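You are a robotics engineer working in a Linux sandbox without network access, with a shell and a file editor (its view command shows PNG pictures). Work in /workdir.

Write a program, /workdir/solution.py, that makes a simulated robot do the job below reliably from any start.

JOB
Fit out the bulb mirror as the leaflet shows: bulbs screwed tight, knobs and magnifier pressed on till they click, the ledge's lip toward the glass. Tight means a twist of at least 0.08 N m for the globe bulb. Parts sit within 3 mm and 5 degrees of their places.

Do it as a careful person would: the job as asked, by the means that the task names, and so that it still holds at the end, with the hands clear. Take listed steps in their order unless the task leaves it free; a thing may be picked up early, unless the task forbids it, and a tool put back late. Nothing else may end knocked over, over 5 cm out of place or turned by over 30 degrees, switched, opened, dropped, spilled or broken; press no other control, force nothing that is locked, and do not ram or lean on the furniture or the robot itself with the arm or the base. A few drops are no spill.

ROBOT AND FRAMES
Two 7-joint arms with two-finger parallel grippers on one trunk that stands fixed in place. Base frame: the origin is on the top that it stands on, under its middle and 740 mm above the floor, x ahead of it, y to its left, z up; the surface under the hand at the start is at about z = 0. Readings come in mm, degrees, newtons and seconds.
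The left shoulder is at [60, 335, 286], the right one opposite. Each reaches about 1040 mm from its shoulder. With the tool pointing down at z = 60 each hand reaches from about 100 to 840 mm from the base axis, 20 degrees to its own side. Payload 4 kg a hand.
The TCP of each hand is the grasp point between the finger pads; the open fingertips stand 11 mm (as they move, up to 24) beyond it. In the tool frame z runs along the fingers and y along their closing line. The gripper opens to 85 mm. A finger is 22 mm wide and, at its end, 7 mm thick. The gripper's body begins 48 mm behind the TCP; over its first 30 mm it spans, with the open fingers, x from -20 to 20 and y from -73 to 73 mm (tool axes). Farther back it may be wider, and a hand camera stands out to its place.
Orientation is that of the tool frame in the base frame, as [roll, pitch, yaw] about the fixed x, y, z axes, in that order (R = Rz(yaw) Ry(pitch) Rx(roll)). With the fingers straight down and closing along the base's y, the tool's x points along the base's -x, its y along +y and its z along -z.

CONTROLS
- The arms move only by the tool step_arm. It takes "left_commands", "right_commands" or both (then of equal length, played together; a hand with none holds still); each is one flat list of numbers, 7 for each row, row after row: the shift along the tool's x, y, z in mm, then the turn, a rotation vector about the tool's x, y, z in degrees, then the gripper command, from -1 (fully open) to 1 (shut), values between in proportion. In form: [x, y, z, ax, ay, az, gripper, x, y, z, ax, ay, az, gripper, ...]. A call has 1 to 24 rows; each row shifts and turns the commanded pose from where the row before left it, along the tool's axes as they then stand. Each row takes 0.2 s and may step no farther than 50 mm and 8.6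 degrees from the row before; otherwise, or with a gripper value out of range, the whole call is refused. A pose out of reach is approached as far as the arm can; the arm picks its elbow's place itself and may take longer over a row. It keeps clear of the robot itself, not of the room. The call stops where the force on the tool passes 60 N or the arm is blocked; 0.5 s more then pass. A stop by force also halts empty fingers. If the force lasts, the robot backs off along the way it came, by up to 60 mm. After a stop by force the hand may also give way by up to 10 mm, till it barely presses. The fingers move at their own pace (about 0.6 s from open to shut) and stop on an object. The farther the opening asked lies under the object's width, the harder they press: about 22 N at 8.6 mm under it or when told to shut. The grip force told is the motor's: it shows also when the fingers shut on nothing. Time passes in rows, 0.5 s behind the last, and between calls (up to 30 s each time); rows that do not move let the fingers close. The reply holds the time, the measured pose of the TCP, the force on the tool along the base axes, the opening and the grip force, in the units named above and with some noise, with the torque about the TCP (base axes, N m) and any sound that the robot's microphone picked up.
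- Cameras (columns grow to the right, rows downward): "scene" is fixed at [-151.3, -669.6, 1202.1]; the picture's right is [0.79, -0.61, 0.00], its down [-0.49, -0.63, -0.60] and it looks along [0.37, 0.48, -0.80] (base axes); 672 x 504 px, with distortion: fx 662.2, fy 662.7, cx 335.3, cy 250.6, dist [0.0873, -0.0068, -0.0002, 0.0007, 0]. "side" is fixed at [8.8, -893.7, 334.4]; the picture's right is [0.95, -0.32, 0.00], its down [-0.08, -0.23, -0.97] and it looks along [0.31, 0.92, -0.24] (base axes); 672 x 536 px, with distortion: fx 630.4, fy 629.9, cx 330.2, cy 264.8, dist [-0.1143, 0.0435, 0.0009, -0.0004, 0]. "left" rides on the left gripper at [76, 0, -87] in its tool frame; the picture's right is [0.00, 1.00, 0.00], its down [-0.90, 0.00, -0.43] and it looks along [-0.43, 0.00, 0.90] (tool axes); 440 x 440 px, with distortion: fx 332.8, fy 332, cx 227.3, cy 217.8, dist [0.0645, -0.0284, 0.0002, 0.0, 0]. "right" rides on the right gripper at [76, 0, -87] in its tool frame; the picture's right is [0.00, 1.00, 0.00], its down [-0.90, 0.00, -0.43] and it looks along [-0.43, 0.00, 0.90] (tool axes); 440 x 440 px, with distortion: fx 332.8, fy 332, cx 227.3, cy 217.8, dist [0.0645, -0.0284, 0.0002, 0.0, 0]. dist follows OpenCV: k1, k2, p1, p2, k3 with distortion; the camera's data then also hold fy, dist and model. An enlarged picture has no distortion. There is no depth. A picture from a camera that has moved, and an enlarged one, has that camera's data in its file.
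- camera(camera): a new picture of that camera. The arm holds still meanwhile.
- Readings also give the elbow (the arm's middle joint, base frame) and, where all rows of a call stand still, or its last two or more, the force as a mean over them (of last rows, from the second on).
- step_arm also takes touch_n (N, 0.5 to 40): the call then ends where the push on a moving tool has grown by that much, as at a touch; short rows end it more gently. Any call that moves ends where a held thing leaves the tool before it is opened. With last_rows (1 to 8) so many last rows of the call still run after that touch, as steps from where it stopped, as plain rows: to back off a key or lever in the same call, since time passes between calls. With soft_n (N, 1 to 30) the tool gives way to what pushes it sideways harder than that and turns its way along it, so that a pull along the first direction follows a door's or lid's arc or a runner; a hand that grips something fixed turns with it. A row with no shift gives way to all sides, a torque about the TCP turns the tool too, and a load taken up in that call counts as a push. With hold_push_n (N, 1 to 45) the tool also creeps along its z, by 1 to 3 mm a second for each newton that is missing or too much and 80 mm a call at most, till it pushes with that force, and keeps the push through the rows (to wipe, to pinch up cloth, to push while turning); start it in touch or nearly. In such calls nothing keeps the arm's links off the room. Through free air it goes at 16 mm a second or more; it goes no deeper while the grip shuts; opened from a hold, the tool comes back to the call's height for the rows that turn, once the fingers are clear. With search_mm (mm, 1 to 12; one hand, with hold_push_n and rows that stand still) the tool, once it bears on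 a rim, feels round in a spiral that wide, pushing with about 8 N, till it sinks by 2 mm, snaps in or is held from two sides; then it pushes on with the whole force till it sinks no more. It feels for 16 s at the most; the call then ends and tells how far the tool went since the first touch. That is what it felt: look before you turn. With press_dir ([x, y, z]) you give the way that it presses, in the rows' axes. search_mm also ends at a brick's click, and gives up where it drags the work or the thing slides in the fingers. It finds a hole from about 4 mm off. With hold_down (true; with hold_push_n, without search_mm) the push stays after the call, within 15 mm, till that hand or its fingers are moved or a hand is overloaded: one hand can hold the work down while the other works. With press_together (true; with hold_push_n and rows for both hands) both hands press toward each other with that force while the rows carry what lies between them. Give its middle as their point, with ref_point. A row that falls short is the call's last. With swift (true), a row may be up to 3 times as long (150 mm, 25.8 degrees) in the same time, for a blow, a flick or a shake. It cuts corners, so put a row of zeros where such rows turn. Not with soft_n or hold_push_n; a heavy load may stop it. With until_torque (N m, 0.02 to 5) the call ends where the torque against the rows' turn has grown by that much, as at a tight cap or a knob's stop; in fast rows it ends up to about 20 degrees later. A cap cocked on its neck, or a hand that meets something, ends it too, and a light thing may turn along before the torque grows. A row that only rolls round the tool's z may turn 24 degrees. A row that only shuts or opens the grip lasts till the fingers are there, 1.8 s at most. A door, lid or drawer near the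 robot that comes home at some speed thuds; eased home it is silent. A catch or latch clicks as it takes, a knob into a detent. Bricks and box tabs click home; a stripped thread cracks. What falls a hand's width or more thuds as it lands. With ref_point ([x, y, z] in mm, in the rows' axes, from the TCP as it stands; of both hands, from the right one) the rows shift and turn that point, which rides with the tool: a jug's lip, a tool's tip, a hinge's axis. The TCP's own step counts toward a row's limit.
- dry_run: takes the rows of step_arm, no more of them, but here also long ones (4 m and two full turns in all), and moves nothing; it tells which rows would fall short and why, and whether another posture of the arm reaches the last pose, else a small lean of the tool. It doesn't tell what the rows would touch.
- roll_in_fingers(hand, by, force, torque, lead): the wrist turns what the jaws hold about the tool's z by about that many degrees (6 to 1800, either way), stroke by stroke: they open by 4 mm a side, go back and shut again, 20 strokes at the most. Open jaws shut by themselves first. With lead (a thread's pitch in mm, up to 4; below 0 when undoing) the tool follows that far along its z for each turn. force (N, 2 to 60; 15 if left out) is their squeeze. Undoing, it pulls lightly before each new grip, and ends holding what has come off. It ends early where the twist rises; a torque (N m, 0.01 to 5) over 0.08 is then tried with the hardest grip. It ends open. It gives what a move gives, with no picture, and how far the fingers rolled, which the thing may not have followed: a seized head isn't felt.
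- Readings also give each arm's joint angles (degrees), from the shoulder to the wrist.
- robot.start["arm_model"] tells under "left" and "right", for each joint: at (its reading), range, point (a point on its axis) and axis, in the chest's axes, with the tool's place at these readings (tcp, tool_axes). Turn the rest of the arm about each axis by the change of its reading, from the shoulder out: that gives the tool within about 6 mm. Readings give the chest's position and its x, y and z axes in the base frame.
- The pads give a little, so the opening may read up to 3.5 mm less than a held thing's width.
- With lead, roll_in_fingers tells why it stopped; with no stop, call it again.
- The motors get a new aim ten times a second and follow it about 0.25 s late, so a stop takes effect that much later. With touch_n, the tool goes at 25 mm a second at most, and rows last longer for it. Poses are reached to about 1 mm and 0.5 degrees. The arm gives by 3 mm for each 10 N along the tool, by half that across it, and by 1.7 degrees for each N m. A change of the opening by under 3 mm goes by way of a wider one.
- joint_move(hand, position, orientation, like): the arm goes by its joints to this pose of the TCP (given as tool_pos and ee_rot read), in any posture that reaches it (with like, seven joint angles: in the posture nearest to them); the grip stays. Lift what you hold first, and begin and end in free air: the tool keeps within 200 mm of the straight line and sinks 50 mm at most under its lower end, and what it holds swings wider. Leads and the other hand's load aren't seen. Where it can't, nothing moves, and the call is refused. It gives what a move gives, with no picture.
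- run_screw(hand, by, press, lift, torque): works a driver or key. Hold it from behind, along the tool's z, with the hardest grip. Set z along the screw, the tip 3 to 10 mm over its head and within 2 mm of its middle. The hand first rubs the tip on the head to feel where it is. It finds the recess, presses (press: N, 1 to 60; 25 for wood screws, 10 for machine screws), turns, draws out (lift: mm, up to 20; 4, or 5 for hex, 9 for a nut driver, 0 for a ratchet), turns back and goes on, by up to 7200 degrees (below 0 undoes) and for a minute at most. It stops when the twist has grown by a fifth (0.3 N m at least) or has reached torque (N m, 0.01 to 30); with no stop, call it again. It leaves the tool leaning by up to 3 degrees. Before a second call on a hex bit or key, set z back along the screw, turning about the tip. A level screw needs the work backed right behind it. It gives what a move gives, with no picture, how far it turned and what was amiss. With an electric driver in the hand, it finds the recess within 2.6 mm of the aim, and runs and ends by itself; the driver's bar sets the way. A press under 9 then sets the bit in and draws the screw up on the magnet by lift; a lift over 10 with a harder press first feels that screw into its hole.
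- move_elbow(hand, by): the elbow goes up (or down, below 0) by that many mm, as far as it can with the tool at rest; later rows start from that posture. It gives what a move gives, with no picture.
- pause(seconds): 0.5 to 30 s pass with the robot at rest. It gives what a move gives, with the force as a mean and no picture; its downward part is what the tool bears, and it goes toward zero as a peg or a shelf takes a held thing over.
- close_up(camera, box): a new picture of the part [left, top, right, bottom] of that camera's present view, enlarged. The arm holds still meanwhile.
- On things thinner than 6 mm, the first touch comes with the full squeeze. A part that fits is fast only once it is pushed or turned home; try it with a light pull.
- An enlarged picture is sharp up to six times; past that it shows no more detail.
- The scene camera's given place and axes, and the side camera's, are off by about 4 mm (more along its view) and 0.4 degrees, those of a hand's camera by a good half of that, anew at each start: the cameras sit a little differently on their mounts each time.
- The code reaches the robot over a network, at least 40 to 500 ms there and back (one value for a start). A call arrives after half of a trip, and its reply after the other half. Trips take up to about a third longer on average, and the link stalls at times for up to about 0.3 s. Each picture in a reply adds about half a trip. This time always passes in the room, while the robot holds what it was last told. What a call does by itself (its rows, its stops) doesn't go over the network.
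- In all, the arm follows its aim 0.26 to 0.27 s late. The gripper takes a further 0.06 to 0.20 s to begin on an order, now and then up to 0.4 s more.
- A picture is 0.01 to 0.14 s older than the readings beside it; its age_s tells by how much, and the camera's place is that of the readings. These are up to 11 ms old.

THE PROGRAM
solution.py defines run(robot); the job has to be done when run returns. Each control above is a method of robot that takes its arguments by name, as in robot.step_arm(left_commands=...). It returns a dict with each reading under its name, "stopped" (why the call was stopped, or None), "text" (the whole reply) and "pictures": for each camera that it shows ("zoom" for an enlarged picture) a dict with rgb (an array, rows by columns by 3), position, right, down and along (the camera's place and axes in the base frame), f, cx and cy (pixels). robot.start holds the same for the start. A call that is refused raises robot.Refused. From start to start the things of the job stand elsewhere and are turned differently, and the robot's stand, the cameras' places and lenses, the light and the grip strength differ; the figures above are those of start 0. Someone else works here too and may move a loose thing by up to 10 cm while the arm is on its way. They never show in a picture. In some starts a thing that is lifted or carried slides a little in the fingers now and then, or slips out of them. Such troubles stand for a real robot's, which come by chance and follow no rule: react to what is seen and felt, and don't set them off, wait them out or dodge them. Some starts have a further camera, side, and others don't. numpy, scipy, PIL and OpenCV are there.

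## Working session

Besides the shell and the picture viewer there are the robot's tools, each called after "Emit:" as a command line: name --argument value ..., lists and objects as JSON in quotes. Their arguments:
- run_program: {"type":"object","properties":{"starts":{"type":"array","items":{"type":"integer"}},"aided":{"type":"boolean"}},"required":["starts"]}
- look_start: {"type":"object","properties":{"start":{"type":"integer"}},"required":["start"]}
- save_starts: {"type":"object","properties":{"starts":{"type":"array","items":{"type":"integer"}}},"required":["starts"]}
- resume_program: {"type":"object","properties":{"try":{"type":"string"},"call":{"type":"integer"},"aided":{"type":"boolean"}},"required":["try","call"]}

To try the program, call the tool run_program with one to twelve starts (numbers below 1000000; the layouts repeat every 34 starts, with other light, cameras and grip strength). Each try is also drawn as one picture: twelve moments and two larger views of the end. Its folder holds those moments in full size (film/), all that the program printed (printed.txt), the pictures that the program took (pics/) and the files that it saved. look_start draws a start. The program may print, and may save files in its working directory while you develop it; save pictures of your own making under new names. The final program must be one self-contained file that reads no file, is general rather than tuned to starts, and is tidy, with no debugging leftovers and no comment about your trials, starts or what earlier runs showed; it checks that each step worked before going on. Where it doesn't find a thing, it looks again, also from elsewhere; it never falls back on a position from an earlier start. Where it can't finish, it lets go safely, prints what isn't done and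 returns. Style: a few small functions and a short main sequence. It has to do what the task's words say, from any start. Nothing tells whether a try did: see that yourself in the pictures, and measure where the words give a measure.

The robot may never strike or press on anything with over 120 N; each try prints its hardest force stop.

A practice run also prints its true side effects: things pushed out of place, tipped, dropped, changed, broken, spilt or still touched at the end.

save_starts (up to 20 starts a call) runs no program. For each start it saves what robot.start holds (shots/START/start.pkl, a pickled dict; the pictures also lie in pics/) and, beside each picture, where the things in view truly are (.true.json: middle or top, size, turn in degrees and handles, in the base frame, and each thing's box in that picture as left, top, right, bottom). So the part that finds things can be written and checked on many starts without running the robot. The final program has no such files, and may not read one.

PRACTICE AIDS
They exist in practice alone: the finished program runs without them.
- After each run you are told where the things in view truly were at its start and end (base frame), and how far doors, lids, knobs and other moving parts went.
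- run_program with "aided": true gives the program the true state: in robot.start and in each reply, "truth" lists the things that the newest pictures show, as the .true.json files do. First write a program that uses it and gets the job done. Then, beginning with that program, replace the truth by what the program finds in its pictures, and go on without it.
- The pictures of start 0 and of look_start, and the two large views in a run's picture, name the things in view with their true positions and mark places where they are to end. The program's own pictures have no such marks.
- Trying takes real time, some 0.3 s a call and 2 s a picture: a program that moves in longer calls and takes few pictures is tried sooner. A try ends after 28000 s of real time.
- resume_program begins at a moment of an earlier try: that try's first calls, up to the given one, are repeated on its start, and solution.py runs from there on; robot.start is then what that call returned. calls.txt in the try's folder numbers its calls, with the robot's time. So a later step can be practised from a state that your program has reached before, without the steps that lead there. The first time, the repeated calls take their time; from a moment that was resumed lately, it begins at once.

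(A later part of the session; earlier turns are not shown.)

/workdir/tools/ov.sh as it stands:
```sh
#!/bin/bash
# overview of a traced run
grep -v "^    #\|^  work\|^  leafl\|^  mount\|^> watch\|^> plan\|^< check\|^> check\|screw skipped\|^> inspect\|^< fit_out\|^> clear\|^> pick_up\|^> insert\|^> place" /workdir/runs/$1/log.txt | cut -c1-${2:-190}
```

Emit:
run_program --starts '[71,97,76,82,69,88,92,74,78,81,89,94]' --aided true

```text
start 71: the program ran to its end; ended at 3055 s after 1350 calls; force stops 0; side effects: none; picture: runs/016_start71/film.png
truly, at the start (base frame, mm): bulb mirror frame middle [279.0, -71.0, 29.0], turned 26.0 degrees; phone ledge middle [208.0, -448.0, 13.0], turned 109.0 degrees; globe bulb middle [408.0, 381.0, 41.0], turned 48.0 degrees; globe bulb middle [322.0, 159.0, 41.0], turned -79.0 degrees; globe bulb middle [211.0, 194.0, 41.0], turned -54.0 degrees; globe bulb middle [244.0, 264.0, 41.0], turned 98.0 degrees; globe bulb middle [414.0, 166.0, 41.0], turned 172.0 degrees; globe bulb middle [516.0, 222.0, 41.0], turned 1.0 degrees; dimmer knob middle [362.0, -316.0, 16.0], turned 91.0 degrees; dimmer knob middle [542.0, -287.0, 14.0], turned -88.0 degrees; round magnifier middle [409.0, -407.0, 15.0], turned 164.0 degrees; bulb mirror leaflet middle [643.0, -45.0, 133.0], turned -90.0 degrees; blue work board middle [363.0, -45.0, 8.0], turned -90.0 degrees; dressing table light button middle [738.0, -480.0, 363.0], slid to -0.0 (shut 0.0, open 3.0); bulb holder middle [363.0, 245.0, 17.0], turned -90.0 degrees
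truly, at the end (base frame, mm): bulb mirror frame middle [279.0, -71.0, 29.0], turned 25.0 degrees; phone ledge middle [321.0, -160.0, 47.0], turned 25.0 degrees; globe bulb middle [162.0, -115.0, 68.0], turned -19.0 degrees; globe bulb middle [322.0, 159.0, 41.0], turned -79.0 degrees; globe bulb middle [211.0, 194.0, 41.0], turned -54.0 degrees; globe bulb middle [244.0, 264.0, 41.0], turned 98.0 degrees; globe bulb middle [414.0, 166.0, 41.0], turned 172.0 degrees; globe bulb middle [516.0, 222.0, 41.0], turned 1.0 degrees; dimmer knob middle [256.0, -197.0, 52.0], turned 154.0 degrees; dimmer knob middle [391.0, -132.0, 52.0], turned 37.0 degrees; round magnifier middle [298.0, 16.0, 51.0], turned -3.0 degrees; bulb holder middle [363.0, 245.0, 17.0], turned -90.0 degrees
truly, parts that move: dressing table light button slides from 0 (shut) to 3 (open) mm: -0 at the start, -0 to -0 on the way, -0 at the end
[241] Looking again, as no ledge is to be seen that a hand can take.
[438] Looking again, as no ledge is to be seen that a hand can take.
[1098] Looking again, as no hand can get there.
[1265] Looking again, as no hand can get there.
[1439] Looking again, as no hand can get there.
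[1613] Looking again, as no hand can get there.
[1805] Looking again, as no hand can get there.
[1979] Looking again, as no hand can get there.
[2154] Looking again, as no hand can get there.
[2325] Looking again, as no hand can get there.
[2498] Looking again, as no hand can get there.
[2672] Looking again, as no hand can get there.
[2844] Looking again, as no hand can get there.
[3016] Looking again, as no hand can get there.
[3055] Not done: bulb 1, bulb 2, bulb 3, bulb 4, bulb 5, bulb 6.

start 97: the program ran to its end; ended at 2967 s after 1328 calls; force stops 0; side effects: none; picture: runs/016_start97/film.png
truly, at the start (base frame, mm): bulb mirror frame middle [316.0, -52.0, 29.0], turned 161.0 degrees; phone ledge middle [187.0, -286.0, 12.0], turned 23.0 degrees; globe bulb middle [177.0, 171.0, 35.0], turned -113.0 degrees; globe bulb middle [225.0, 192.0, 22.0], turned 121.0 degrees; globe bulb middle [141.0, 251.0, 16.0], turned -15.0 degrees; globe bulb middle [501.0, 190.0, 41.0], turned 51.0 degrees; globe bulb middle [309.0, 343.0, 41.0], turned -37.0 degrees; globe bulb middle [569.0, 306.0, 15.0], turned -139.0 degrees; dimmer knob middle [360.0, -441.0, 16.0], turned 87.0 degrees; dimmer knob middle [295.0, -440.0, 16.0], turned -104.0 degrees; round magnifier middle [509.0, -405.0, 15.0], turned 12.0 degrees; bulb holder middle [363.0, 245.0, 17.0], turned -90.0 degrees; bulb mirror leaflet middle [650.0, -45.0, 133.0], turned -90.0 degrees; blue work board middle [363.0, -45.0, 8.0], turned -90.0 degrees; dressing table light button middle [738.0, -480.0, 363.0], slid to -0.0 (shut 0.0, open 3.0)
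truly, at the end (base frame, mm): bulb mirror frame middle [316.0, -52.0, 29.0], turned 161.0 degrees; phone ledge middle [349.0, 42.0, 47.0], turned 160.0 degrees; globe bulb middle [177.0, 171.0, 35.0], turned -113.0 degrees; globe bulb middle [225.0, 192.0, 22.0], turned 121.0 degrees; globe bulb middle [141.0, 251.0, 16.0], turned -15.0 degrees; globe bulb middle [501.0, 190.0, 41.0], turned 51.0 degrees; globe bulb middle [431.0, -103.0, 68.0], turned 3.0 degrees; globe bulb middle [569.0, 306.0, 15.0], turned -139.0 degrees; dimmer knob middle [280.0, 71.0, 52.0], turned -50.0 degrees; dimmer knob middle [422.0, 21.0, 52.0], turned -108.0 degrees; round magnifier middle [241.0, -100.0, 51.0], turned 142.0 degrees; bulb holder middle [363.0, 245.0, 17.0], turned -90.0 degrees
truly, parts that move: dressing table light button slides from 0 (shut) to 3 (open) mm: -0 at the start, -0 to -0 on the way, -0 at the end
[736] Looking again, as no hand can get there.
[882] Looking again, as no hand can get there.
[1049] Looking again, as no hand can get there.
[1218] Looking again, as no hand can get there.
[1390] Looking again, as no hand can get there.
[1574] Looking again, as no hand can get there.
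[1749] Looking again, as no hand can get there.
[1919] Looking again, as no hand can get there.
[2088] Looking again, as no hand can get there.
[2256] Looking again, as no hand can get there.
[2421] Looking again, as no hand can get there.
[2592] Looking again, as no hand can get there.
[2762] Looking again, as no hand can get there.
[2928] Looking again, as no hand can get there.
[2967] Not done: bulb 1, bulb 2, bulb 3, bulb 4, bulb 5, bulb 6.

start 76: the program ran to its end; ended at 3041 s after 1323 calls; force stops 0; side effects: none; picture: runs/016_start76/film.png
truly, at the start (base frame, mm): bulb mirror frame middle [317.0, -89.0, 29.0], turned -172.0 degrees; phone ledge middle [276.0, -395.0, 13.0], turned 58.0 degrees; globe bulb middle [369.0, 302.0, 41.0], turned -98.0 degrees; globe bulb middle [314.0, 114.0, 41.0], turned -103.0 degrees; globe bulb middle [218.0, 209.0, 41.0], turned -160.0 degrees; globe bulb middle [251.0, 323.0, 41.0], turned -44.0 degrees; globe bulb middle [543.0, 155.0, 35.0], turned -36.0 degrees; globe bulb middle [81.0, 18.0, 16.0], turned -50.0 degrees; dimmer knob middle [214.0, -343.0, 16.0], turned -55.0 degrees; dimmer knob middle [421.0, -431.0, 16.0], turned 55.0 degrees; round magnifier middle [413.0, -341.0, 15.0], turned -91.0 degrees; bulb mirror leaflet middle [643.0, -95.0, 133.0], turned -90.0 degrees; blue work board middle [363.0, -95.0, 8.0], turned -90.0 degrees; bulb holder middle [363.0, 195.0, 17.0], turned -90.0 degrees
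truly, at the end (base frame, mm): bulb mirror frame middle [317.0, -89.0, 29.0], turned -172.0 degrees; phone ledge middle [304.0, 10.0, 47.0], turned -172.0 degrees; globe bulb middle [442.0, -82.0, 68.0], turned 165.0 degrees; globe bulb middle [314.0, 114.0, 41.0], turned -103.0 degrees; globe bulb middle [218.0, 209.0, 41.0], turned -160.0 degrees; globe bulb middle [251.0, 323.0, 41.0], turned -44.0 degrees; globe bulb middle [543.0, 155.0, 35.0], turned -36.0 degrees; globe bulb middle [81.0, 18.0, 16.0], turned -50.0 degrees; dimmer knob middle [229.0, 4.0, 52.0], turned -29.0 degrees; dimmer knob middle [377.0, 24.0, 52.0], turned 15.0 degrees; round magnifier middle [272.0, -166.0, 51.0], turned 97.0 degrees; bulb holder middle [363.0, 195.0, 17.0], turned -90.0 degrees
[722] Looking again, as no hand can get there.
[888] Looking again, as no hand can get there.
[1059] Looking again, as no hand can get there.
[1231] Looking again, as no hand can get there.
[1403] Looking again, as no hand can get there.
[1575] Looking again, as no hand can get there.
[1754] Looking again, as no hand can get there.
[1929] Looking again, as no hand can get there.
[2102] Looking again, as no hand can get there.
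[2276] Looking again, as no hand can get there.
[2449] Looking again, as no hand can get there.
[2628] Looking again, as no hand can get there.
[2818] Looking again, as no hand can get there.
[2998] Looking again, as no hand can get there.
[3041] Not done: bulb 1, bulb 2, bulb 3, bulb 4, bulb 5, bulb 6.

start 82: the program ran to its end; ended at 2838 s after 1400 calls; force stops 0; side effects: none; picture: runs/016_start82/film.png
truly, at the start (base frame, mm): bulb mirror frame middle [236.0, -9.0, 28.0], turned 174.0 degrees; phone ledge middle [215.0, -349.0, 13.0], turned 55.0 degrees; globe bulb middle [458.0, 196.0, 41.0], turned 150.0 degrees; globe bulb middle [191.0, 281.0, 41.0], turned -106.0 degrees; globe bulb middle [321.0, 357.0, 41.0], turned 138.0 degrees; globe bulb middle [198.0, 353.0, 41.0], turned 78.0 degrees; globe bulb middle [473.0, 283.0, 41.0], turned -172.0 degrees; globe bulb middle [185.0, 200.0, 41.0], turned 86.0 degrees; dimmer knob middle [452.0, -399.0, 16.0], turned -71.0 degrees; dimmer knob middle [333.0, -406.0, 16.0], turned 156.0 degrees; round magnifier middle [137.0, -212.0, 12.0], turned 20.0 degrees; bulb holder middle [337.0, 253.0, 17.0], turned -91.0 degrees; bulb mirror leaflet middle [636.0, -37.0, 133.0], turned -93.0 degrees; blue work board middle [331.0, -37.0, 8.0], turned -91.0 degrees
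truly, at the end (base frame, mm): bulb mirror frame middle [236.0, -9.0, 28.0], turned 174.0 degrees; phone ledge middle [246.0, 89.0, 46.0], turned 174.0 degrees; globe bulb middle [458.0, 196.0, 41.0], turned 150.0 degrees; globe bulb middle [191.0, 281.0, 41.0], turned -106.0 degrees; globe bulb middle [321.0, 357.0, 41.0], turned 138.0 degrees; globe bulb middle [198.0, 353.0, 41.0], turned 78.0 degrees; globe bulb middle [359.0, -32.0, 68.0], turned 167.0 degrees; globe bulb middle [185.0, 200.0, 41.0], turned 86.0 degrees; dimmer knob middle [321.0, 86.0, 52.0], turned 83.0 degrees; dimmer knob middle [172.0, 102.0, 50.0], turned -10.0 degrees; round magnifier middle [174.0, -73.0, 49.0], turned -1.0 degrees; bulb holder middle [337.0, 253.0, 17.0], turned -91.0 degrees
[257] Looking again, as the left hand missed the ledge.
[878] Looking again, as no hand can get there.
[1011] Looking again, as no hand can get there.
[1181] Looking again, as no hand can get there.
[1337] Looking again, as no hand can get there.
[1492] Looking again, as no hand can get there.
[1655] Looking again, as no hand can get there.
[1812] Looking again, as no hand can get there.
[1973] Looking again, as no hand can get there.
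[2142] Looking again, as no hand can get there.
[2300] Looking again, as no hand can get there.
[2472] Looking again, as no hand can get there.
[2641] Looking again, as no hand can get there.
[2793] Looking again, as no hand can get there.
[2838] Not done: bulb 1, bulb 2, bulb 3, bulb 4, bulb 5, bulb 6.

start 69: the program ran to its end; ended at 3521 s after 1393 calls; force stops 0; side effects: none; picture: runs/016_start69/film.png
truly, at the start (base frame, mm): bulb mirror frame middle [308.0, 55.0, 29.0], turned -90.0 degrees; phone ledge middle [272.0, -139.0, 13.0], turned -5.0 degrees; globe bulb middle [265.0, 247.0, 31.0], turned 171.0 degrees; globe bulb middle [134.0, 265.0, 35.0], turned -28.0 degrees; globe bulb middle [154.0, 370.0, 41.0], turned -150.0 degrees; globe bulb middle [132.0, 25.0, 19.0], turned 113.0 degrees; globe bulb middle [334.0, 446.0, 41.0], turned -148.0 degrees; globe bulb middle [454.0, 432.0, 41.0], turned -23.0 degrees; dimmer knob middle [196.0, -156.0, 16.0], turned -72.0 degrees; dimmer knob middle [150.0, -342.0, 16.0], turned 12.0 degrees; round magnifier middle [404.0, -305.0, 15.0], turned -78.0 degrees; bulb mirror leaflet middle [593.0, 55.0, 133.0], turned -90.0 degrees; blue work board middle [313.0, 55.0, 8.0], turned -90.0 degrees; bulb holder middle [313.0, 345.0, 17.0], turned -90.0 degrees
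truly, at the end (base frame, mm): bulb mirror frame middle [308.0, 55.0, 29.0], turned -90.0 degrees; phone ledge middle [209.0, 55.0, 47.0], turned -90.0 degrees; globe bulb middle [265.0, 247.0, 31.0], turned 170.0 degrees; globe bulb middle [134.0, 265.0, 35.0], turned -28.0 degrees; globe bulb middle [154.0, 370.0, 41.0], turned -150.0 degrees; globe bulb middle [132.0, 25.0, 19.0], turned 113.0 degrees; globe bulb middle [318.0, 180.0, 68.0], turned 137.0 degrees; globe bulb middle [454.0, 432.0, 41.0], turned -23.0 degrees; dimmer knob middle [204.0, -20.0, 52.0], turned 5.0 degrees; dimmer knob middle [204.0, 130.0, 52.0], turned -48.0 degrees; round magnifier middle [378.0, 0.0, 51.0], turned -63.0 degrees; bulb holder middle [313.0, 345.0, 17.0], turned -90.0 degrees; dressing table light button middle [688.0, -380.0, 363.0], slid to -0.0 (shut 0.0, open 3.0)
truly, parts that move: dressing table light button slides from 0 (shut) to 3 (open) mm: -0 at the start, -0 to -0 on the way, -0 at the end
[768] Looking again, as no hand can get there.
[932] Looking again, as no hand can get there.
[1117] Looking again, as no hand can get there.
[1306] Looking again, as no hand can get there.
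[1500] Looking again, as no hand can get there.
[1715] Looking again, as no hand can get there.
[1935] Looking again, as no hand can get there.
[2157] Looking again, as no hand can get there.
[2372] Looking again, as no hand can get there.
[2592] Looking again, as no hand can get there.
[2812] Looking again, as no hand can get there.
[3027] Looking again, as no hand can get there.
[3250] Looking again, as no hand can get there.
[3471] Looking again, as no hand can get there.
[3520] Not done: bulb 1, bulb 2, bulb 3, bulb 4, bulb 5, bulb 6.

start 88: the program ran to its end; ended at 2747 s after 1158 calls; force stops 0; side effects: none; picture: runs/016_start88/film.png
truly, at the start (base frame, mm): bulb mirror frame middle [279.0, -49.0, 29.0], turned 69.0 degrees; phone ledge middle [376.0, -463.0, 13.0], turned 74.0 degrees; globe bulb middle [377.0, 366.0, 41.0], turned 35.0 degrees; globe bulb middle [205.0, 317.0, 41.0], turned 153.0 degrees; globe bulb middle [506.0, 4.0, 41.0], turned -89.0 degrees; globe bulb middle [245.0, 207.0, 41.0], turned 18.0 degrees; globe bulb middle [182.0, 227.0, 35.0], turned 3.0 degrees; globe bulb middle [511.0, 226.0, 41.0], turned 124.0 degrees; dimmer knob middle [182.0, -333.0, 13.0], turned -96.0 degrees; dimmer knob middle [179.0, -280.0, 13.0], turned -69.0 degrees; round magnifier middle [648.0, -320.0, 9.0], turned 149.0 degrees; bulb holder middle [363.0, 245.0, 17.0], turned -90.0 degrees; bulb mirror leaflet middle [643.0, -45.0, 133.0], turned -90.0 degrees; blue work board middle [363.0, -45.0, 8.0], turned -90.0 degrees
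truly, at the end (base frame, mm): bulb mirror frame middle [279.0, -49.0, 29.0], turned 69.0 degrees; phone ledge middle [372.0, -85.0, 47.0], turned 69.0 degrees; globe bulb middle [377.0, 366.0, 41.0], turned 35.0 degrees; globe bulb middle [205.0, 317.0, 41.0], turned 153.0 degrees; globe bulb middle [506.0, 4.0, 41.0], turned -89.0 degrees; globe bulb middle [245.0, 207.0, 41.0], turned 18.0 degrees; globe bulb middle [182.0, 227.0, 35.0], turned 3.0 degrees; globe bulb middle [511.0, 226.0, 41.0], turned 124.0 degrees; dimmer knob middle [182.0, -333.0, 13.0], turned -96.0 degrees; dimmer knob middle [348.0, -157.0, 53.0], turned 101.0 degrees; round magnifier middle [648.0, -320.0, 9.0], turned 149.0 degrees; bulb holder middle [363.0, 245.0, 17.0], turned -90.0 degrees
[397] Looking again, as no hand can get there.
[553] Looking again, as no hand can get there.
[732] Looking again, as no hand can get there.
[908] Looking again, as no hand can get there.
[1105] Looking again, as no hand can get there.
[1285] Looking again, as no hand can get there.
[1457] Looking again, as no hand can get there.
[1639] Looking again, as no hand can get there.
[1824] Looking again, as no hand can get there.
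[2002] Looking again, as no hand can get there.
[2173] Looking again, as no hand can get there.
[2350] Looking again, as no hand can get there.
[2527] Looking again, as no hand can get there.
[2706] Looking again, as no hand can get there.
[2747] Not done: the left knob, the right knob, the magnifier, bulb 1, bulb 2, bulb 3, bulb 4, bulb 5, bulb 6.

start 92: the program ran to its end; ended at 3128 s after 1543 calls; force stops 0; side effects: none; picture: runs/016_start92/film.png
truly, at the start (base frame, mm): bulb mirror frame middle [356.0, 31.0, 29.0], turned -90.0 degrees; phone ledge middle [559.0, -268.0, 10.0], turned -44.0 degrees; globe bulb middle [212.0, 349.0, 41.0], turned -20.0 degrees; globe bulb middle [485.0, 370.0, 41.0], turned 166.0 degrees; globe bulb middle [235.0, 435.0, 41.0], turned 115.0 degrees; globe bulb middle [285.0, 283.0, 45.0], turned -90.0 degrees; globe bulb middle [151.0, 78.0, 16.0], turned -81.0 degrees; globe bulb middle [193.0, 274.0, 41.0], turned 50.0 degrees; dimmer knob middle [187.0, -314.0, 15.0], turned 104.0 degrees; dimmer knob middle [450.0, -369.0, 16.0], turned -3.0 degrees; round magnifier middle [332.0, -324.0, 15.0], turned 38.0 degrees; bulb holder middle [361.0, 321.0, 17.0], turned -90.0 degrees; blue work board middle [361.0, 31.0, 8.0], turned -90.0 degrees; bulb mirror leaflet middle [651.0, 51.0, 133.0], turned -90.0 degrees
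truly, at the end (base frame, mm): bulb mirror frame middle [356.0, 31.0, 29.0], turned -90.0 degrees; phone ledge middle [257.0, 31.0, 47.0], turned -90.0 degrees; globe bulb middle [212.0, 349.0, 41.0], turned -20.0 degrees; globe bulb middle [366.0, 156.0, 68.0], turned -104.0 degrees; globe bulb middle [235.0, 435.0, 41.0], turned 115.0 degrees; globe bulb middle [285.0, 283.0, 45.0], turned -90.0 degrees; globe bulb middle [151.0, 78.0, 16.0], turned -81.0 degrees; globe bulb middle [193.0, 274.0, 41.0], turned 50.0 degrees; dimmer knob middle [253.0, -44.0, 52.0], turned 159.0 degrees; dimmer knob middle [252.0, 106.0, 52.0], turned 170.0 degrees; round magnifier middle [427.0, -24.0, 51.0], turned -158.0 degrees; bulb holder middle [361.0, 321.0, 17.0], turned -90.0 degrees
truly, parts that move: dressing table light button slides from 0 (shut) to 3 (open) mm: -0 at the start, -0 to -0 on the way, -0 at the end; ceiling light button slides from 0 (shut) to 3 (open) mm: -0 at the start, -0 to -0 on the way, -0 at the end
[227] Looking again, as the right hand did not arrive: stopped in row 10 (right hand): the held thing left the tool; the commanded pose is now the measured one.
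[736] Looking again, as the right hand missed the magnifier.
[1080] Looking again, as no hand can get there.
[1232] Looking again, as no hand can get there.
[1417] Looking again, as no hand can get there.
[1604] Looking again, as no hand can get there.
[1794] Looking again, as no hand can get there.
[1969] Looking again, as no hand can get there.
[2144] Looking again, as no hand can get there.
[2337] Looking again, as no hand can get there.
[2518] Looking again, as no hand can get there.
[2708] Looking again, as no hand can get there.
[2899] Looking again, as no hand can get there.
[3089] Looking again, as no hand can get there.
[3128] Not done: bulb 1, bulb 2, bulb 3, bulb 4, bulb 5, bulb 6.

start 74: the program ran to its end; ended at 3182 s after 1401 calls; force stops 0; side effects: none; picture: runs/016_start74/film.png
truly, at the start (base frame, mm): bulb mirror frame middle [308.0, 5.0, 29.0], turned -90.0 degrees; phone ledge middle [243.0, -196.0, 13.0], turned -179.0 degrees; globe bulb middle [352.0, 416.0, 41.0], turned -159.0 degrees; globe bulb middle [454.0, 304.0, 41.0], turned -93.0 degrees; globe bulb middle [417.0, 416.0, 41.0], turned 81.0 degrees; globe bulb middle [126.0, 63.0, 35.0], turned -58.0 degrees; globe bulb middle [167.0, 237.0, 41.0], turned 10.0 degrees; globe bulb middle [234.0, 399.0, 21.0], turned -177.0 degrees; dimmer knob middle [133.0, -23.0, 14.0], turned -1.0 degrees; dimmer knob middle [137.0, -325.0, 14.0], turned -120.0 degrees; round magnifier middle [440.0, -215.0, 15.0], turned 110.0 degrees; bulb mirror leaflet middle [593.0, 5.0, 133.0], turned -90.0 degrees; blue work board middle [313.0, 5.0, 8.0], turned -90.0 degrees; bulb holder middle [313.0, 295.0, 17.0], turned -90.0 degrees
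truly, at the end (base frame, mm): bulb mirror frame middle [308.0, 5.0, 29.0], turned -90.0 degrees; phone ledge middle [208.0, 5.0, 47.0], turned -90.0 degrees; globe bulb middle [352.0, 416.0, 41.0], turned -159.0 degrees; globe bulb middle [318.0, 130.0, 68.0], turned -78.0 degrees; globe bulb middle [417.0, 416.0, 41.0], turned 81.0 degrees; globe bulb middle [126.0, 63.0, 35.0], turned -58.0 degrees; globe bulb middle [167.0, 237.0, 41.0], turned 10.0 degrees; globe bulb middle [234.0, 399.0, 21.0], turned -177.0 degrees; dimmer knob middle [204.0, -70.0, 52.0], turned 73.0 degrees; dimmer knob middle [204.0, 80.0, 52.0], turned 151.0 degrees; round magnifier middle [378.0, -50.0, 51.0], turned 139.0 degrees; bulb holder middle [313.0, 295.0, 17.0], turned -90.0 degrees; ceiling light button middle [688.0, -490.0, 363.0], slid to -0.0 (shut 0.0, open 3.0); dressing table light button middle [688.0, -430.0, 363.0], slid to -0.0 (shut 0.0, open 3.0)
truly, parts that move: ceiling light button slides from 0 (shut) to 3 (open) mm: -0 at the start, -0 to -0 on the way, -0 at the end; dressing table light button slides from 0 (shut) to 3 (open) mm: -0 at the start, -0 to -0 on the way, -0 at the end
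[733] Looking again, as no hand can get there.
[881] Looking again, as no hand can get there.
[1056] Looking again, as no hand can get there.
[1241] Looking again, as no hand can get there.
[1440] Looking again, as no hand can get there.
[1635] Looking again, as no hand can get there.
[1836] Looking again, as no hand can get there.
[2034] Looking again, as no hand can get there.
[2228] Looking again, as no hand can get there.
[2402] Looking again, as no hand can get there.
[2580] Looking again, as no hand can get there.
[2763] Looking again, as no hand can get there.
[2958] Looking again, as no hand can get there.
[3134] Looking again, as no hand can get there.
[3182] Not done: bulb 1, bulb 2, bulb 3, bulb 4, bulb 5, bulb 6.

start 78: the program ran to its end; ended at 3044 s after 1454 calls; force stops 0; side effects: none; picture: runs/016_start78/film.png
truly, at the start (base frame, mm): bulb mirror frame middle [358.0, 105.0, 29.0], turned -90.0 degrees; phone ledge middle [344.0, -296.0, 13.0], turned -105.0 degrees; globe bulb middle [84.0, 452.0, 15.0], turned 13.0 degrees; globe bulb middle [180.0, 258.0, 35.0], turned -128.0 degrees; globe bulb middle [418.0, 489.0, 41.0], turned -36.0 degrees; globe bulb middle [495.0, 513.0, 41.0], turned 134.0 degrees; globe bulb middle [228.0, 421.0, 41.0], turned 77.0 degrees; globe bulb middle [466.0, 309.0, 41.0], turned 112.0 degrees; dimmer knob middle [512.0, -211.0, 16.0], turned -76.0 degrees; dimmer knob middle [227.0, -143.0, 16.0], turned -168.0 degrees; round magnifier middle [222.0, -262.0, 15.0], turned 68.0 degrees; bulb holder middle [363.0, 395.0, 17.0], turned -90.0 degrees; blue work board middle [363.0, 105.0, 8.0], turned -90.0 degrees; bulb mirror leaflet middle [650.0, 129.0, 133.0], turned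 -89.0 degrees
truly, at the end (base frame, mm): bulb mirror frame middle [358.0, 105.0, 29.0], turned -90.0 degrees; phone ledge middle [259.0, 105.0, 47.0], turned -90.0 degrees; globe bulb middle [84.0, 452.0, 15.0], turned 13.0 degrees; globe bulb middle [180.0, 258.0, 35.0], turned -128.0 degrees; globe bulb middle [368.0, 230.0, 68.0], turned 24.0 degrees; globe bulb middle [495.0, 513.0, 41.0], turned 134.0 degrees; globe bulb middle [228.0, 421.0, 41.0], turned 77.0 degrees; globe bulb middle [466.0, 309.0, 41.0], turned 112.0 degrees; dimmer knob middle [254.0, 180.0, 52.0], turned 79.0 degrees; dimmer knob middle [254.0, 30.0, 52.0], turned -95.0 degrees; round magnifier middle [428.0, 50.0, 51.0], turned 83.0 degrees; bulb holder middle [363.0, 395.0, 17.0], turned -90.0 degrees
[615] Looking again, as no hand can get there.
[777] Looking again, as no hand can get there.
[967] Looking again, as no hand can get there.
[1144] Looking again, as no hand can get there.
[1324] Looking again, as no hand can get there.
[1508] Looking again, as no hand can get there.
[1698] Looking again, as no hand can get there.
[1892] Looking again, as no hand can get there.
[2084] Looking again, as no hand can get there.
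[2261] Looking again, as no hand can get there.
[2444] Looking again, as no hand can get there.
[2628] Looking again, as no hand can get there.
[2816] Looking again, as no hand can get there.
[2998] Looking again, as no hand can get there.
[3044] Not done: bulb 1, bulb 2, bulb 3, bulb 4, bulb 5, bulb 6.

start 81: the program ran to its end; ended at 2909 s after 1414 calls; force stops 0; side effects: none; picture: runs/016_start81/film.png
truly, at the start (base frame, mm): bulb mirror frame middle [358.0, 5.0, 29.0], turned -90.0 degrees; phone ledge middle [413.0, -211.0, 13.0], turned -54.0 degrees; globe bulb middle [425.0, 203.0, 41.0], turned 78.0 degrees; globe bulb middle [434.0, 423.0, 41.0], turned -77.0 degrees; globe bulb middle [533.0, 271.0, 29.0], turned -153.0 degrees; globe bulb middle [264.0, 427.0, 41.0], turned 25.0 degrees; globe bulb middle [540.0, 229.0, 19.0], turned -43.0 degrees; globe bulb middle [178.0, 271.0, 35.0], turned 163.0 degrees; dimmer knob middle [385.0, -365.0, 16.0], turned 139.0 degrees; dimmer knob middle [197.0, -152.0, 16.0], turned 170.0 degrees; round magnifier middle [541.0, -343.0, 14.0], turned -130.0 degrees; bulb holder middle [363.0, 295.0, 17.0], turned -90.0 degrees; blue work board middle [363.0, 5.0, 8.0], turned -90.0 degrees; bulb mirror leaflet middle [643.0, 5.0, 133.0], turned -90.0 degrees; dressing table light button middle [738.0, -430.0, 363.0], slid to -0.0 (shut 0.0, open 3.0)
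truly, at the end (base frame, mm): bulb mirror frame middle [358.0, 5.0, 29.0], turned -90.0 degrees; phone ledge middle [259.0, 5.0, 47.0], turned -90.0 degrees; globe bulb middle [425.0, 203.0, 41.0], turned 78.0 degrees; globe bulb middle [368.0, 130.0, 68.0], turned -107.0 degrees; globe bulb middle [533.0, 271.0, 29.0], turned -153.0 degrees; globe bulb middle [264.0, 427.0, 41.0], turned 25.0 degrees; globe bulb middle [540.0, 229.0, 19.0], turned -43.0 degrees; globe bulb middle [178.0, 271.0, 35.0], turned 163.0 degrees; dimmer knob middle [254.0, 80.0, 52.0], turned -135.0 degrees; dimmer knob middle [254.0, -70.0, 52.0], turned 115.0 degrees; round magnifier middle [428.0, -50.0, 51.0], turned -130.0 degrees; bulb holder middle [363.0, 295.0, 17.0], turned -90.0 degrees
truly, parts that move: dressing table light button slides from 0 (shut) to 3 (open) mm: -0 at the start, -0 to -0 on the way, -0 at the end; ceiling light button slides from 0 (shut) to 3 (open) mm: -0 at the start, -0 to -0 on the way, -0 at the end
[629] Looking again, as no hand can get there.
[777] Looking again, as no hand can get there.
[946] Looking again, as no hand can get there.
[1105] Looking again, as no hand can get there.
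[1278] Looking again, as no hand can get there.
[1452] Looking again, as no hand can get there.
[1635] Looking again, as no hand can get there.
[1816] Looking again, as no hand can get there.
[1997] Looking again, as no hand can get there.
[2179] Looking again, as no hand can get there.
[2359] Looking again, as no hand can get there.
[2518] Looking again, as no hand can get there.
[2692] Looking again, as no hand can get there.
[2868] Looking again, as no hand can get there.
[2909] Not done: bulb 1, bulb 2, bulb 3, bulb 4, bulb 5, bulb 6.

start 89: the program ran to its end; ended at 3003 s after 1337 calls; force stops 0; side effects: none; picture: runs/016_start89/film.png
truly, at the start (base frame, mm): bulb mirror frame middle [358.0, -45.0, 29.0], turned -90.0 degrees; phone ledge middle [211.0, -407.0, 13.0], turned 164.0 degrees; globe bulb middle [465.0, 374.0, 41.0], turned -71.0 degrees; globe bulb middle [317.0, 346.0, 41.0], turned -15.0 degrees; globe bulb middle [343.0, 157.0, 41.0], turned -84.0 degrees; globe bulb middle [516.0, 297.0, 41.0], turned 125.0 degrees; globe bulb middle [207.0, 221.0, 41.0], turned 9.0 degrees; globe bulb middle [183.0, 133.0, 35.0], turned -5.0 degrees; dimmer knob middle [182.0, -190.0, 13.0], turned 18.0 degrees; dimmer knob middle [449.0, -236.0, 16.0], turned -16.0 degrees; round magnifier middle [206.0, -344.0, 15.0], turned 150.0 degrees; bulb mirror leaflet middle [650.0, -69.0, 133.0], turned -89.0 degrees; blue work board middle [363.0, -45.0, 8.0], turned -90.0 degrees; bulb holder middle [363.0, 245.0, 17.0], turned -90.0 degrees
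truly, at the end (base frame, mm): bulb mirror frame middle [358.0, -45.0, 29.0], turned -90.0 degrees; phone ledge middle [259.0, -45.0, 47.0], turned -90.0 degrees; globe bulb middle [465.0, 374.0, 41.0], turned -71.0 degrees; globe bulb middle [317.0, 346.0, 41.0], turned -15.0 degrees; globe bulb middle [343.0, 157.0, 41.0], turned -84.0 degrees; globe bulb middle [368.0, 80.0, 68.0], turned 65.0 degrees; globe bulb middle [207.0, 221.0, 41.0], turned 9.0 degrees; globe bulb middle [183.0, 133.0, 35.0], turned -5.0 degrees; dimmer knob middle [254.0, 30.0, 52.0], turned -40.0 degrees; dimmer knob middle [254.0, -120.0, 52.0], turned -62.0 degrees; round magnifier middle [428.0, -100.0, 51.0], turned 180.0 degrees; bulb holder middle [363.0, 245.0, 17.0], turned -90.0 degrees
truly, parts that move: dressing table light button slides from 0 (shut) to 3 (open) mm: -0 at the start, -0 to -0 on the way, -0 at the end; ceiling light button slides from 0 (shut) to 3 (open) mm: -0 at the start, -0 to -0 on the way, -0 at the end
[677] Looking again, as no hand can get there.
[829] Looking again, as no hand can get there.
[1001] Looking again, as no hand can get there.
[1174] Looking again, as no hand can get there.
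[1362] Looking again, as no hand can get there.
[1541] Looking again, as no hand can get there.
[1734] Looking again, as no hand can get there.
[1907] Looking again, as no hand can get there.
[2076] Looking again, as no hand can get there.
[2256] Looking again, as no hand can get there.
[2443] Looking again, as no hand can get there.
[2612] Looking again, as no hand can get there.
[2785] Looking again, as no hand can get there.
[2961] Looking again, as no hand can get there.
[3003] Not done: bulb 1, bulb 2, bulb 3, bulb 4, bulb 5, bulb 6.

start 94: the program ran to its end; ended at 2765 s after 1347 calls; force stops 0; side effects: none; picture: runs/016_start94/film.png
truly, at the start (base frame, mm): bulb mirror frame middle [250.0, -24.0, 28.0], turned 166.0 degrees; phone ledge middle [218.0, -238.0, 13.0], turned -70.0 degrees; globe bulb middle [350.0, 183.0, 41.0], turned -111.0 degrees; globe bulb middle [298.0, 433.0, 41.0], turned 107.0 degrees; globe bulb middle [522.0, 369.0, 41.0], turned -38.0 degrees; globe bulb middle [498.0, 69.0, 41.0], turned -18.0 degrees; globe bulb middle [429.0, 401.0, 21.0], turned -8.0 degrees; globe bulb middle [202.0, 356.0, 41.0], turned -100.0 degrees; dimmer knob middle [235.0, -328.0, 16.0], turned -111.0 degrees; dimmer knob middle [524.0, -318.0, 16.0], turned -106.0 degrees; round magnifier middle [490.0, -176.0, 15.0], turned -112.0 degrees; bulb holder middle [363.0, 295.0, 17.0], turned -90.0 degrees; bulb mirror leaflet middle [646.0, -9.0, 133.0], turned -90.0 degrees; blue work board middle [363.0, 5.0, 8.0], turned -90.0 degrees; dressing table light button middle [738.0, -430.0, 363.0], slid to -0.0 (shut 0.0, open 3.0)
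truly, at the end (base frame, mm): bulb mirror frame middle [250.0, -24.0, 28.0], turned 166.0 degrees; phone ledge middle [273.0, 73.0, 46.0], turned 166.0 degrees; globe bulb middle [368.0, -63.0, 68.0], turned 160.0 degrees; globe bulb middle [298.0, 433.0, 41.0], turned 107.0 degrees; globe bulb middle [522.0, 369.0, 41.0], turned -38.0 degrees; globe bulb middle [498.0, 69.0, 41.0], turned -18.0 degrees; globe bulb middle [429.0, 401.0, 21.0], turned -8.0 degrees; globe bulb middle [202.0, 356.0, 41.0], turned -100.0 degrees; dimmer knob middle [201.0, 95.0, 50.0], turned -128.0 degrees; dimmer knob middle [347.0, 59.0, 52.0], turned 1.0 degrees; round magnifier middle [180.0, -79.0, 49.0], turned 66.0 degrees; bulb holder middle [363.0, 295.0, 17.0], turned -90.0 degrees
truly, parts that move: dressing table light button slides from 0 (shut) to 3 (open) mm: -0 at the start, -0 to -0 on the way, -0 at the end; ceiling light button slides from 0 (shut) to 3 (open) mm: -0 at the start, -0 to -0 on the way, -0 at the end
[620] Looking again, as no hand can get there.
[763] Looking again, as no hand can get there.
[918] Looking again, as no hand can get there.
[1072] Looking again, as no hand can get there.
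[1233] Looking again, as no hand can get there.
[1401] Looking again, as no hand can get there.
[1576] Looking again, as no hand can get there.
[1746] Looking again, as no hand can get there.
[1917] Looking again, as no hand can get there.
[2078] Looking again, as no hand can get there.
[2233] Looking again, as no hand can get there.
[2394] Looking again, as no hand can get there.
[2565] Looking again, as no hand can get there.
[2721] Looking again, as no hand can get there.
[2765] Not done: bulb 1, bulb 2, bulb 3, bulb 4, bulb 5, bulb 6.
```

```bash
cd /workdir; L=$(grep -n "^> screw" runs/016_start89/log.txt | head -1 | cut -d: -f1); sed -n "$((L-3)),$((L+6))p" runs/016_start89/log.txt | cut -c1-260; grep -n "screw" runs/016_start89/log.txt | head -4
```

```text
< insert cpu 0.0 in=True off=[0.7,-0.2,9.5]
    #311 675.0 l step_1  p=[368.1,80.3,92.9] r=[-180.0,-2.3,-30.2] F=[-0.4,0.3,-0.1] M=[0.02,-0.02,0.01] w=55.2 J=[19,32,-28,115,25,37,-33] 
    #312 676.6 l step_4  p=[368.2,80.2,139.0] r=[-180.0,-2.3,-30.2] F=[-0.7,0.2,-0.1] M=[0.01,0.02,0.01] w=55.2 J=[16,27,-31,112,20,44,-29] 
> screw t=677 #312 
< screw TROUBLE no hand can get there
< fit_out TROUBLE no hand can get there
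PRINT Looking again, as no hand can get there.
> clear_hands t=677 #312 
    #313 678.4 l step_3  p=[368.5,79.4,179.9] r=[-180.0,-2.3,-30.2] F=[-0.1,0.9,0.1] M=[0.0,0.04,0.01] w=55.2 J=[14,23,-33,108,16,51,-25] 
    #315 683.5 l step_18  p=[289.1,528.5,302.5] r=[-179.7,0.2,35.1] F=[0.4,0.6,0.2] M=[0.01,-0.03,-0.04] w=55.2 J=[-40,1,0,107,0,73,6] 
354:> screw t=677 #312 
355:< screw TROUBLE no hand can get there
429:> screw t=829 #391 
430:< screw TROUBLE no hand can get there
```

```bash
cd /workdir; tools/ov.sh 016_start71 200 | head -64
```

```text
> survey t=20 #4 
< survey cpu 59.6 
  frame [277.4,-65.6,39.8]z[-0.00,-0.00,1.00] yaw 25.6
  bulb [409.1,381.7,56.4]z[-0.00,-0.04,1.00] yaw 0.4
  bulb [516.9,222.7,56.8]z[-0.02,-0.02,1.00] yaw -0.5
  bulb [245.2,264.9,57.0]z[-0.00,0.02,1.00] yaw -0.0
  bulb [212.3,194.6,57.2]z[0.03,-0.02,1.00] yaw -0.2
  magnifier [409.2,-406.5,23.0]z[0.12,-0.33,0.93] yaw 1.3
  ledge [207.4,-446.8,9.2]z[0.94,0.33,0.04] yaw 109.1
  bulb [323.0,160.0,57.0]z[-0.01,-0.04,1.00] yaw 0.5
  knob [362.8,-315.0,15.7]z[-0.03,-0.06,1.00] yaw 121.6
  knob [542.9,-286.0,12.6]z[0.25,-0.03,0.97] yaw 77.8
  bulb [415.0,166.9,56.6]z[-0.01,-0.01,1.00] yaw 0.1
> fit_out t=152 #74 the ledge
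< inspect cpu 3.8 ledge [208.3,-446.8,8.5]z[0.94,0.33,-0.00] T90.1 true [208.0, -448.0, 13.0] yaw 109.0 T90 err [0.3,1.2,-0.0]
< plan cpu 0.6 ['r 9.4 w46 lean20 rel90 move', 'r 9.7 w70 lean20 rel70 move']
  fit[pick_up] ag=0.82 d=[-0.2,-0.4,-0.0,-0.5,-0.2,-0.4] ledge [208.3,-447.0,8.1]z[0.94,0.33,0.01] T89.6 true [208.0, -448.0, 13.0] yaw 109.0 T90 err [0.3,1.1,-0.4]
> set_down t=217 #93 
PRINT Looking again, as no ledge is to be seen that a hand can take.
> survey t=250 #104 
< survey cpu 58.6 
  frame [277.5,-65.7,39.8]z[-0.00,-0.00,1.00] yaw 25.6
  bulb [408.9,381.9,56.0]z[0.01,-0.02,1.00] yaw -0.0
  bulb [516.7,222.7,56.5]z[-0.02,-0.03,1.00] yaw -0.1
  bulb [245.1,264.7,57.0]z[0.02,0.00,1.00] yaw -0.0
  bulb [212.1,194.5,57.2]z[0.02,-0.02,1.00] yaw -0.2
  ledge [471.1,-395.8,12.5]z[0.84,-0.43,-0.33] yaw 62.6
  knob [362.9,-315.0,15.7]z[-0.02,-0.04,1.00] yaw 26.9
  bulb [322.9,159.8,57.1]z[-0.00,-0.04,1.00] yaw -0.1
  magnifier [409.5,-406.1,28.5]z[0.04,-0.15,0.99] yaw -2.7
  knob [542.5,-286.6,14.1]z[0.15,0.07,0.99] yaw 156.3
  bulb [415.0,166.7,56.5]z[-0.03,-0.04,1.00] yaw -0.1
> fit_out t=384 #174 the ledge
< inspect cpu 3.7 ledge [473.0,-396.3,15.9]z[-0.88,0.46,-0.16] T99.2 true [472.0, -397.0, 19.0] yaw 62.0 T108 err [0.4,1.1,1.4]
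< plan cpu 0.3 []
PRINT Looking again, as no ledge is to be seen that a hand can take.
> survey t=446 #189 
< survey cpu 57.0 
  frame [277.5,-65.6,39.7]z[-0.00,-0.00,1.00] yaw 25.6
  bulb [409.0,381.4,57.1]z[-0.00,-0.03,1.00] yaw 0.4
  bulb [516.9,222.6,56.8]z[-0.03,-0.02,1.00] yaw -0.4
  bulb [245.2,264.9,57.4]z[0.01,-0.01,1.00] yaw -0.3
  bulb [212.5,194.7,57.5]z[0.03,-0.01,1.00] yaw -0.2
  ledge [471.4,-395.8,12.0]z[0.85,-0.43,-0.31] yaw 62.7
  knob [362.8,-314.9,15.7]z[-0.02,-0.08,1.00] yaw 52.6
  bulb [323.2,160.0,57.3]z[-0.01,-0.03,1.00] yaw 0.1
  knob [542.8,-286.6,12.1]z[0.18,-0.04,0.98] yaw 151.0
  magnifier [409.4,-406.7,19.1]z[-0.01,0.09,1.00] yaw 1.5
  bulb [415.2,166.9,57.0]z[-0.01,-0.02,1.00] yaw -0.4
> fit_out t=583 #262 the ledge
< inspect cpu 4.0 ledge [471.2,-394.9,15.6]z[0.84,-0.43,-0.33] T109.1 true [472.0, -397.0, 19.0] yaw 62.0 T108 err [0.4,1.4,0.8]
< plan cpu 1.6 ['r 4.7 w70 lean9 rel100 hand', 'r 4.9 w70 lean1 rel110 hand']
  fit[pick_up] ag=0.72 d=[-0.8,-1.5,-1.5,-1.6,-0.7,0.2] ledge [469.1,-394.7,14.7]z[0.84,-0.45,-0.30] T107.5 true [472.0, -397.0, 19.0] yaw 62.0 T108 err [-1.8,1.6,-0.0]
> hand_over t=658 #285 
  fit[refit_load] ag=0.74 d=[-0.3,-1.9,0.1,-2.6,-0.3,-0.5] ledge [420.9,-0.3,196.8]z[0.24,0.74,0.64] T50.6 true [422.0, -4.0, 201.0] yaw 179.0 T52 err [0.0,0.6,-1.0]
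  fit[refit_load] ag=0.54 d=[-0.4,1.9,0.3,0.9,-0.5,-0.8] ledge [323.0,-162.2,94.5]z[-0.00,-0.02,1.00] T1.0 true [322.0, -159.0, 94.0] yaw 25.0 T2 err [-0.9,0.9,0.6]
  fit[refit_frame] ag=0.90 d=[-0.2,-0.1,0.3,-0.1,0.1,0.1] frame [277.3,-65.8,40.1]z[0.00,0.00,1.00] T0.0 true [279.0, -71.0, 29.0] yaw 26.0 T0 err [0.5,0.7,0.1]
< insert cpu 0.0 in=True off=[-2.3,-0.1,-0.6]
  fit[check] ag=0.76 d=[-0.2,1.4,-0.5,0.6,0.2,-0.0] ledge [323.7,-162.9,47.1]z[0.01,-0.01,1.00] T0.6 true [322.0, -161.0, 47.0] yaw 26.0 T0 err [-0.3,2.2,0.1]
  fit[refit_frame] ag=0.88 d=[0.1,0.4,0.2,-0.0,-0.1,-0.0] frame [277.2,-65.4,40.3]z[-0.00,0.00,1.00] T0.1 true [279.0, -71.0, 29.0] yaw 26.0 T0 err [0.4,1.0,0.3]
> fit_out t=758 #334 the left knob
< inspect cpu 2.2 knob [362.4,-315.5,16.6]z[-0.01,-0.00,1.00] T0.5 true [362.0, -316.0, 16.0] yaw 91.0 T0 err [0.4,0.5,0.6]
< plan cpu 2.8 ['r 1.3 w28 lean10 rel10 direct', 'r 1.4 w28 lean10 rel10 direct']
  fit[pick_up] ag=0.69 d=[-0.2,-0.1,-0.2,0.3,0.1,-0.0] knob [362.6,-315.5,16.4]z[-0.01,0.01,1.00] T0.6 true [362.0, -316.0, 16.0] yaw 91.0 T0 err [0.6,0.5,0.4]
```

```bash
cd /workdir; L=$(grep -n "^> press" runs/016_start88/log.txt | head -1 | cut -d: -f1); sed -n "$((L-16)),$((L+2))p" runs/016_start88/log.txt | cut -c1-250; echo; L=$(grep -n "missed the ledge" runs/016_start82/log.txt | head -1 | cut -d: -f1); sed -n "$((L-16)),$((L))p" runs/016_start82/log.txt | cut -c1-220
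```

```text
    #156 377.4 l step_12  p=[344.6,-158.7,109.5] r=[-179.8,10.6,-136.6] F=[0.6,-0.4,-0.7] M=[0.02,0.02,0.0] w=27.9 J=[44,55,-45,72,47,75,43] 
> watch t=377 #156 
    #157 378.7 r step_1  p=[290.4,-531.2,299.8] r=[179.9,0.2,-34.8] F=[0.7,-0.1,0.7] M=[0.0,0.03,-0.03] w=85.1 J=[-48,1,-7,107,0,72,6] 
    #159 385.5 r step_10  p=[452.9,-261.3,272.8] r=[-179.9,30.1,-45.3] F=[0.4,0.7,0.0] M=[0.01,-0.01,0.02] w=85.1 J=[-18,32,-22,80,-11,91,-46] 
    #160 385.5 l close  p=[344.8,-158.2,109.6] r=[-179.9,10.6,-136.5] F=[0.2,0.3,-0.8] M=[0.0,0.02,-0.01] w=27.9 J=[44,55,-45,72,47,75,43] 
    #161 385.5 r close  p=[452.9,-261.3,272.8] r=[-179.9,30.1,-45.3] F=[0.4,0.7,0.0] M=[0.01,-0.01,0.02] w=85.1 J=[-18,32,-22,80,-11,91,-46] 
  fit[refit_load] ag=0.64 d=[0.1,-2.7,1.3,2.0,1.1,0.0] knob [345.1,-156.9,91.5]z[-0.03,-0.03,1.00] T2.6 true [346.0, -157.0, 91.0] yaw 100.0 T4 err [-0.9,0.1,0.5]
  fit[refit_frame] ag=0.82 d=[0.0,0.3,0.2,0.1,0.0,-0.0] frame [272.9,-47.1,40.2]z[0.00,-0.00,1.00] T0.1 true [279.0, -49.0, 29.0] yaw 69.0 T0 err [-1.4,0.1,0.2]
> insert t=386 #161 [347.3,-157.4,70.2]z[0.10,0.09,-0.99]
    #162 388.2 l step_2  p=[347.6,-158.7,84.5] r=[-179.8,7.6,-136.6] F=[0.6,-0.6,-0.3] M=[-0.02,0.0,-0.03] w=27.9 J=[42,57,-45,74,47,70,44] 
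    #163 389.2 l step_1  p=[347.7,-157.5,83.1] r=[-179.5,8.1,-136.5] F=[-0.4,-0.5,0.1] M=[-0.01,-0.01,-0.02] w=27.9 J=[42,57,-45,74,47,70,43] 
    #164 391.2 l step_5 {'touch_n': 4} p=[347.4,-157.4,71.6] r=[-179.5,7.9,-136.4] F=[1.7,0.7,3.2] M=[0.02,-0.1,0.01] w=27.9 J=[42,58,-44,75,48,69,43] 
    #165 393.2 l step_6 {'hold_push_n': 10} p=[347.3,-157.7,71.1] r=[-179.5,8.1,-136.4] F=[0.7,4.0,10.8] M=[0.14,-0.06,-0.04] w=27.9 J=[42,58,-44,75,48,69,42] 
< insert cpu 0.0 in=True off=[-0.0,-0.3,0.9]
    #166 395.3 l step_1  p=[347.1,-157.5,71.1] r=[-179.5,8.2,-136.4] F=[0.2,0.2,0.7] M=[-0.02,-0.03,-0.01] w=44.2 J=[42,58,-44,75,48,69,42] 
    #167 397.0 l step_4  p=[346.9,-157.6,116.2] r=[-179.7,7.7,-136.5] F=[0.0,-0.8,-0.7] M=[0.0,0.0,-0.01] w=44.2 J=[42,54,-46,73,45,74,45] 
> press t=397 #167 
< press TROUBLE no hand can get there
< fit_out TROUBLE no hand can get there

    #112 233.5 r close  p=[287.3,-321.4,221.0] r=[179.9,15.3,-60.1] F=[0.5,-0.3,-0.5] M=[0.0,0.02,0.02] w=85.2 J=[-23,3,-10,123,-12,65,-41] 
< inspect cpu 3.7 ledge [237.0,-235.7,9.5]z[-0.98,-0.18,-0.02] T91.0 true [237.0, -236.0, 13.0] yaw 100.0 T90 err [0.1,0.3,-8.0]
> plan t=234 #112 
< plan cpu 1.4 ['l 4.1 w70 lean1 rel90 hand', 'l 4.3 w70 lean1 rel90 hand']
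> pick_up t=234 #112 
    #114 239.6 r step_10  p=[289.8,-529.1,302.1] r=[-179.8,-0.1,-35.2] F=[-0.3,0.4,-0.4] M=[-0.03,-0.05,-0.02] w=85.2 J=[-37,0,4,107,-0,72,6] 
    #116 245.9 l step_24  p=[343.1,-146.9,194.4] r=[-179.6,-1.0,13.7] F=[-0.3,0.7,-0.1] M=[0.04,0.07,-0.03] w=61.9 J=[49,40,-21,72,15,71,-84] 
    #117 247.9 l step_7  p=[220.4,-240.6,94.8] r=[179.5,-0.5,10.1] F=[-0.4,-0.4,0.1] M=[-0.02,-0.01,0.04] w=61.9 J=[65,51,-20,70,18,61,-97] 
    #118 247.9 l close  p=[220.4,-240.6,94.8] r=[179.5,-0.5,10.1] F=[-0.4,-0.4,0.1] M=[-0.02,-0.01,0.04] w=61.9 J=[65,51,-20,70,18,61,-97] 
  fit[pick_up] ag=0.76 d=[0.6,0.5,0.3,-0.2,0.0,-0.5] ledge [236.6,-235.2,9.1]z[-0.98,-0.18,-0.02] T91.2 true [237.0, -236.0, 13.0] yaw 100.0 T90 err [-0.3,0.8,-8.4]
    #119 249.1 l step_1  p=[220.5,-239.7,94.7] r=[179.5,-0.5,10.1] F=[-1.0,-0.6,0.3] M=[0.03,0.04,-0.02] w=85.4 J=[64,51,-20,71,18,61,-97] 
    #120 250.1 l step_2  p=[223.5,-238.4,65.5] r=[179.7,-1.3,10.2] F=[-0.8,1.0,-0.4] M=[0.0,0.01,0.03] w=85.4 J=[65,53,-19,72,19,58,-97] 
    #121 252.3 l step_8 {'touch_n': 4} p=[227.2,-236.6,24.9] r=[179.6,-0.9,10.1] F=[0.3,-0.4,-1.3] M=[-0.04,0.0,0.01] w=85.4 J=[64,56,-19,74,21,53,-98] 
    #122 253.3 l step_1  p=[223.4,-238.1,24.0] r=[179.6,-0.9,10.1] F=[0.5,0.1,0.0] M=[0.01,-0.01,0.0] w=85.4 J=[65,56,-19,74,21,53,-99] 
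    #123 255.2 l step_1  p=[224.2,-242.6,34.8] r=[178.7,-1.1,9.9] F=[-1.5,2.1,7.4] M=[0.03,0.07,0.03] w=0.0 J=[65,56,-19,73,21,53,-98] ['stopped in row 1 (left hand): the held thing left the tool; the commanded pose is n
    #124 257.0 l step_1  p=[224.2,-242.6,34.7] r=[178.9,-1.1,9.9] F=[0.1,-0.3,-0.1] M=[0.01,-0.07,0.01] w=85.2 J=[65,56,-19,73,21,54,-98] 
< pick_up TROUBLE the left hand missed the ledge
```

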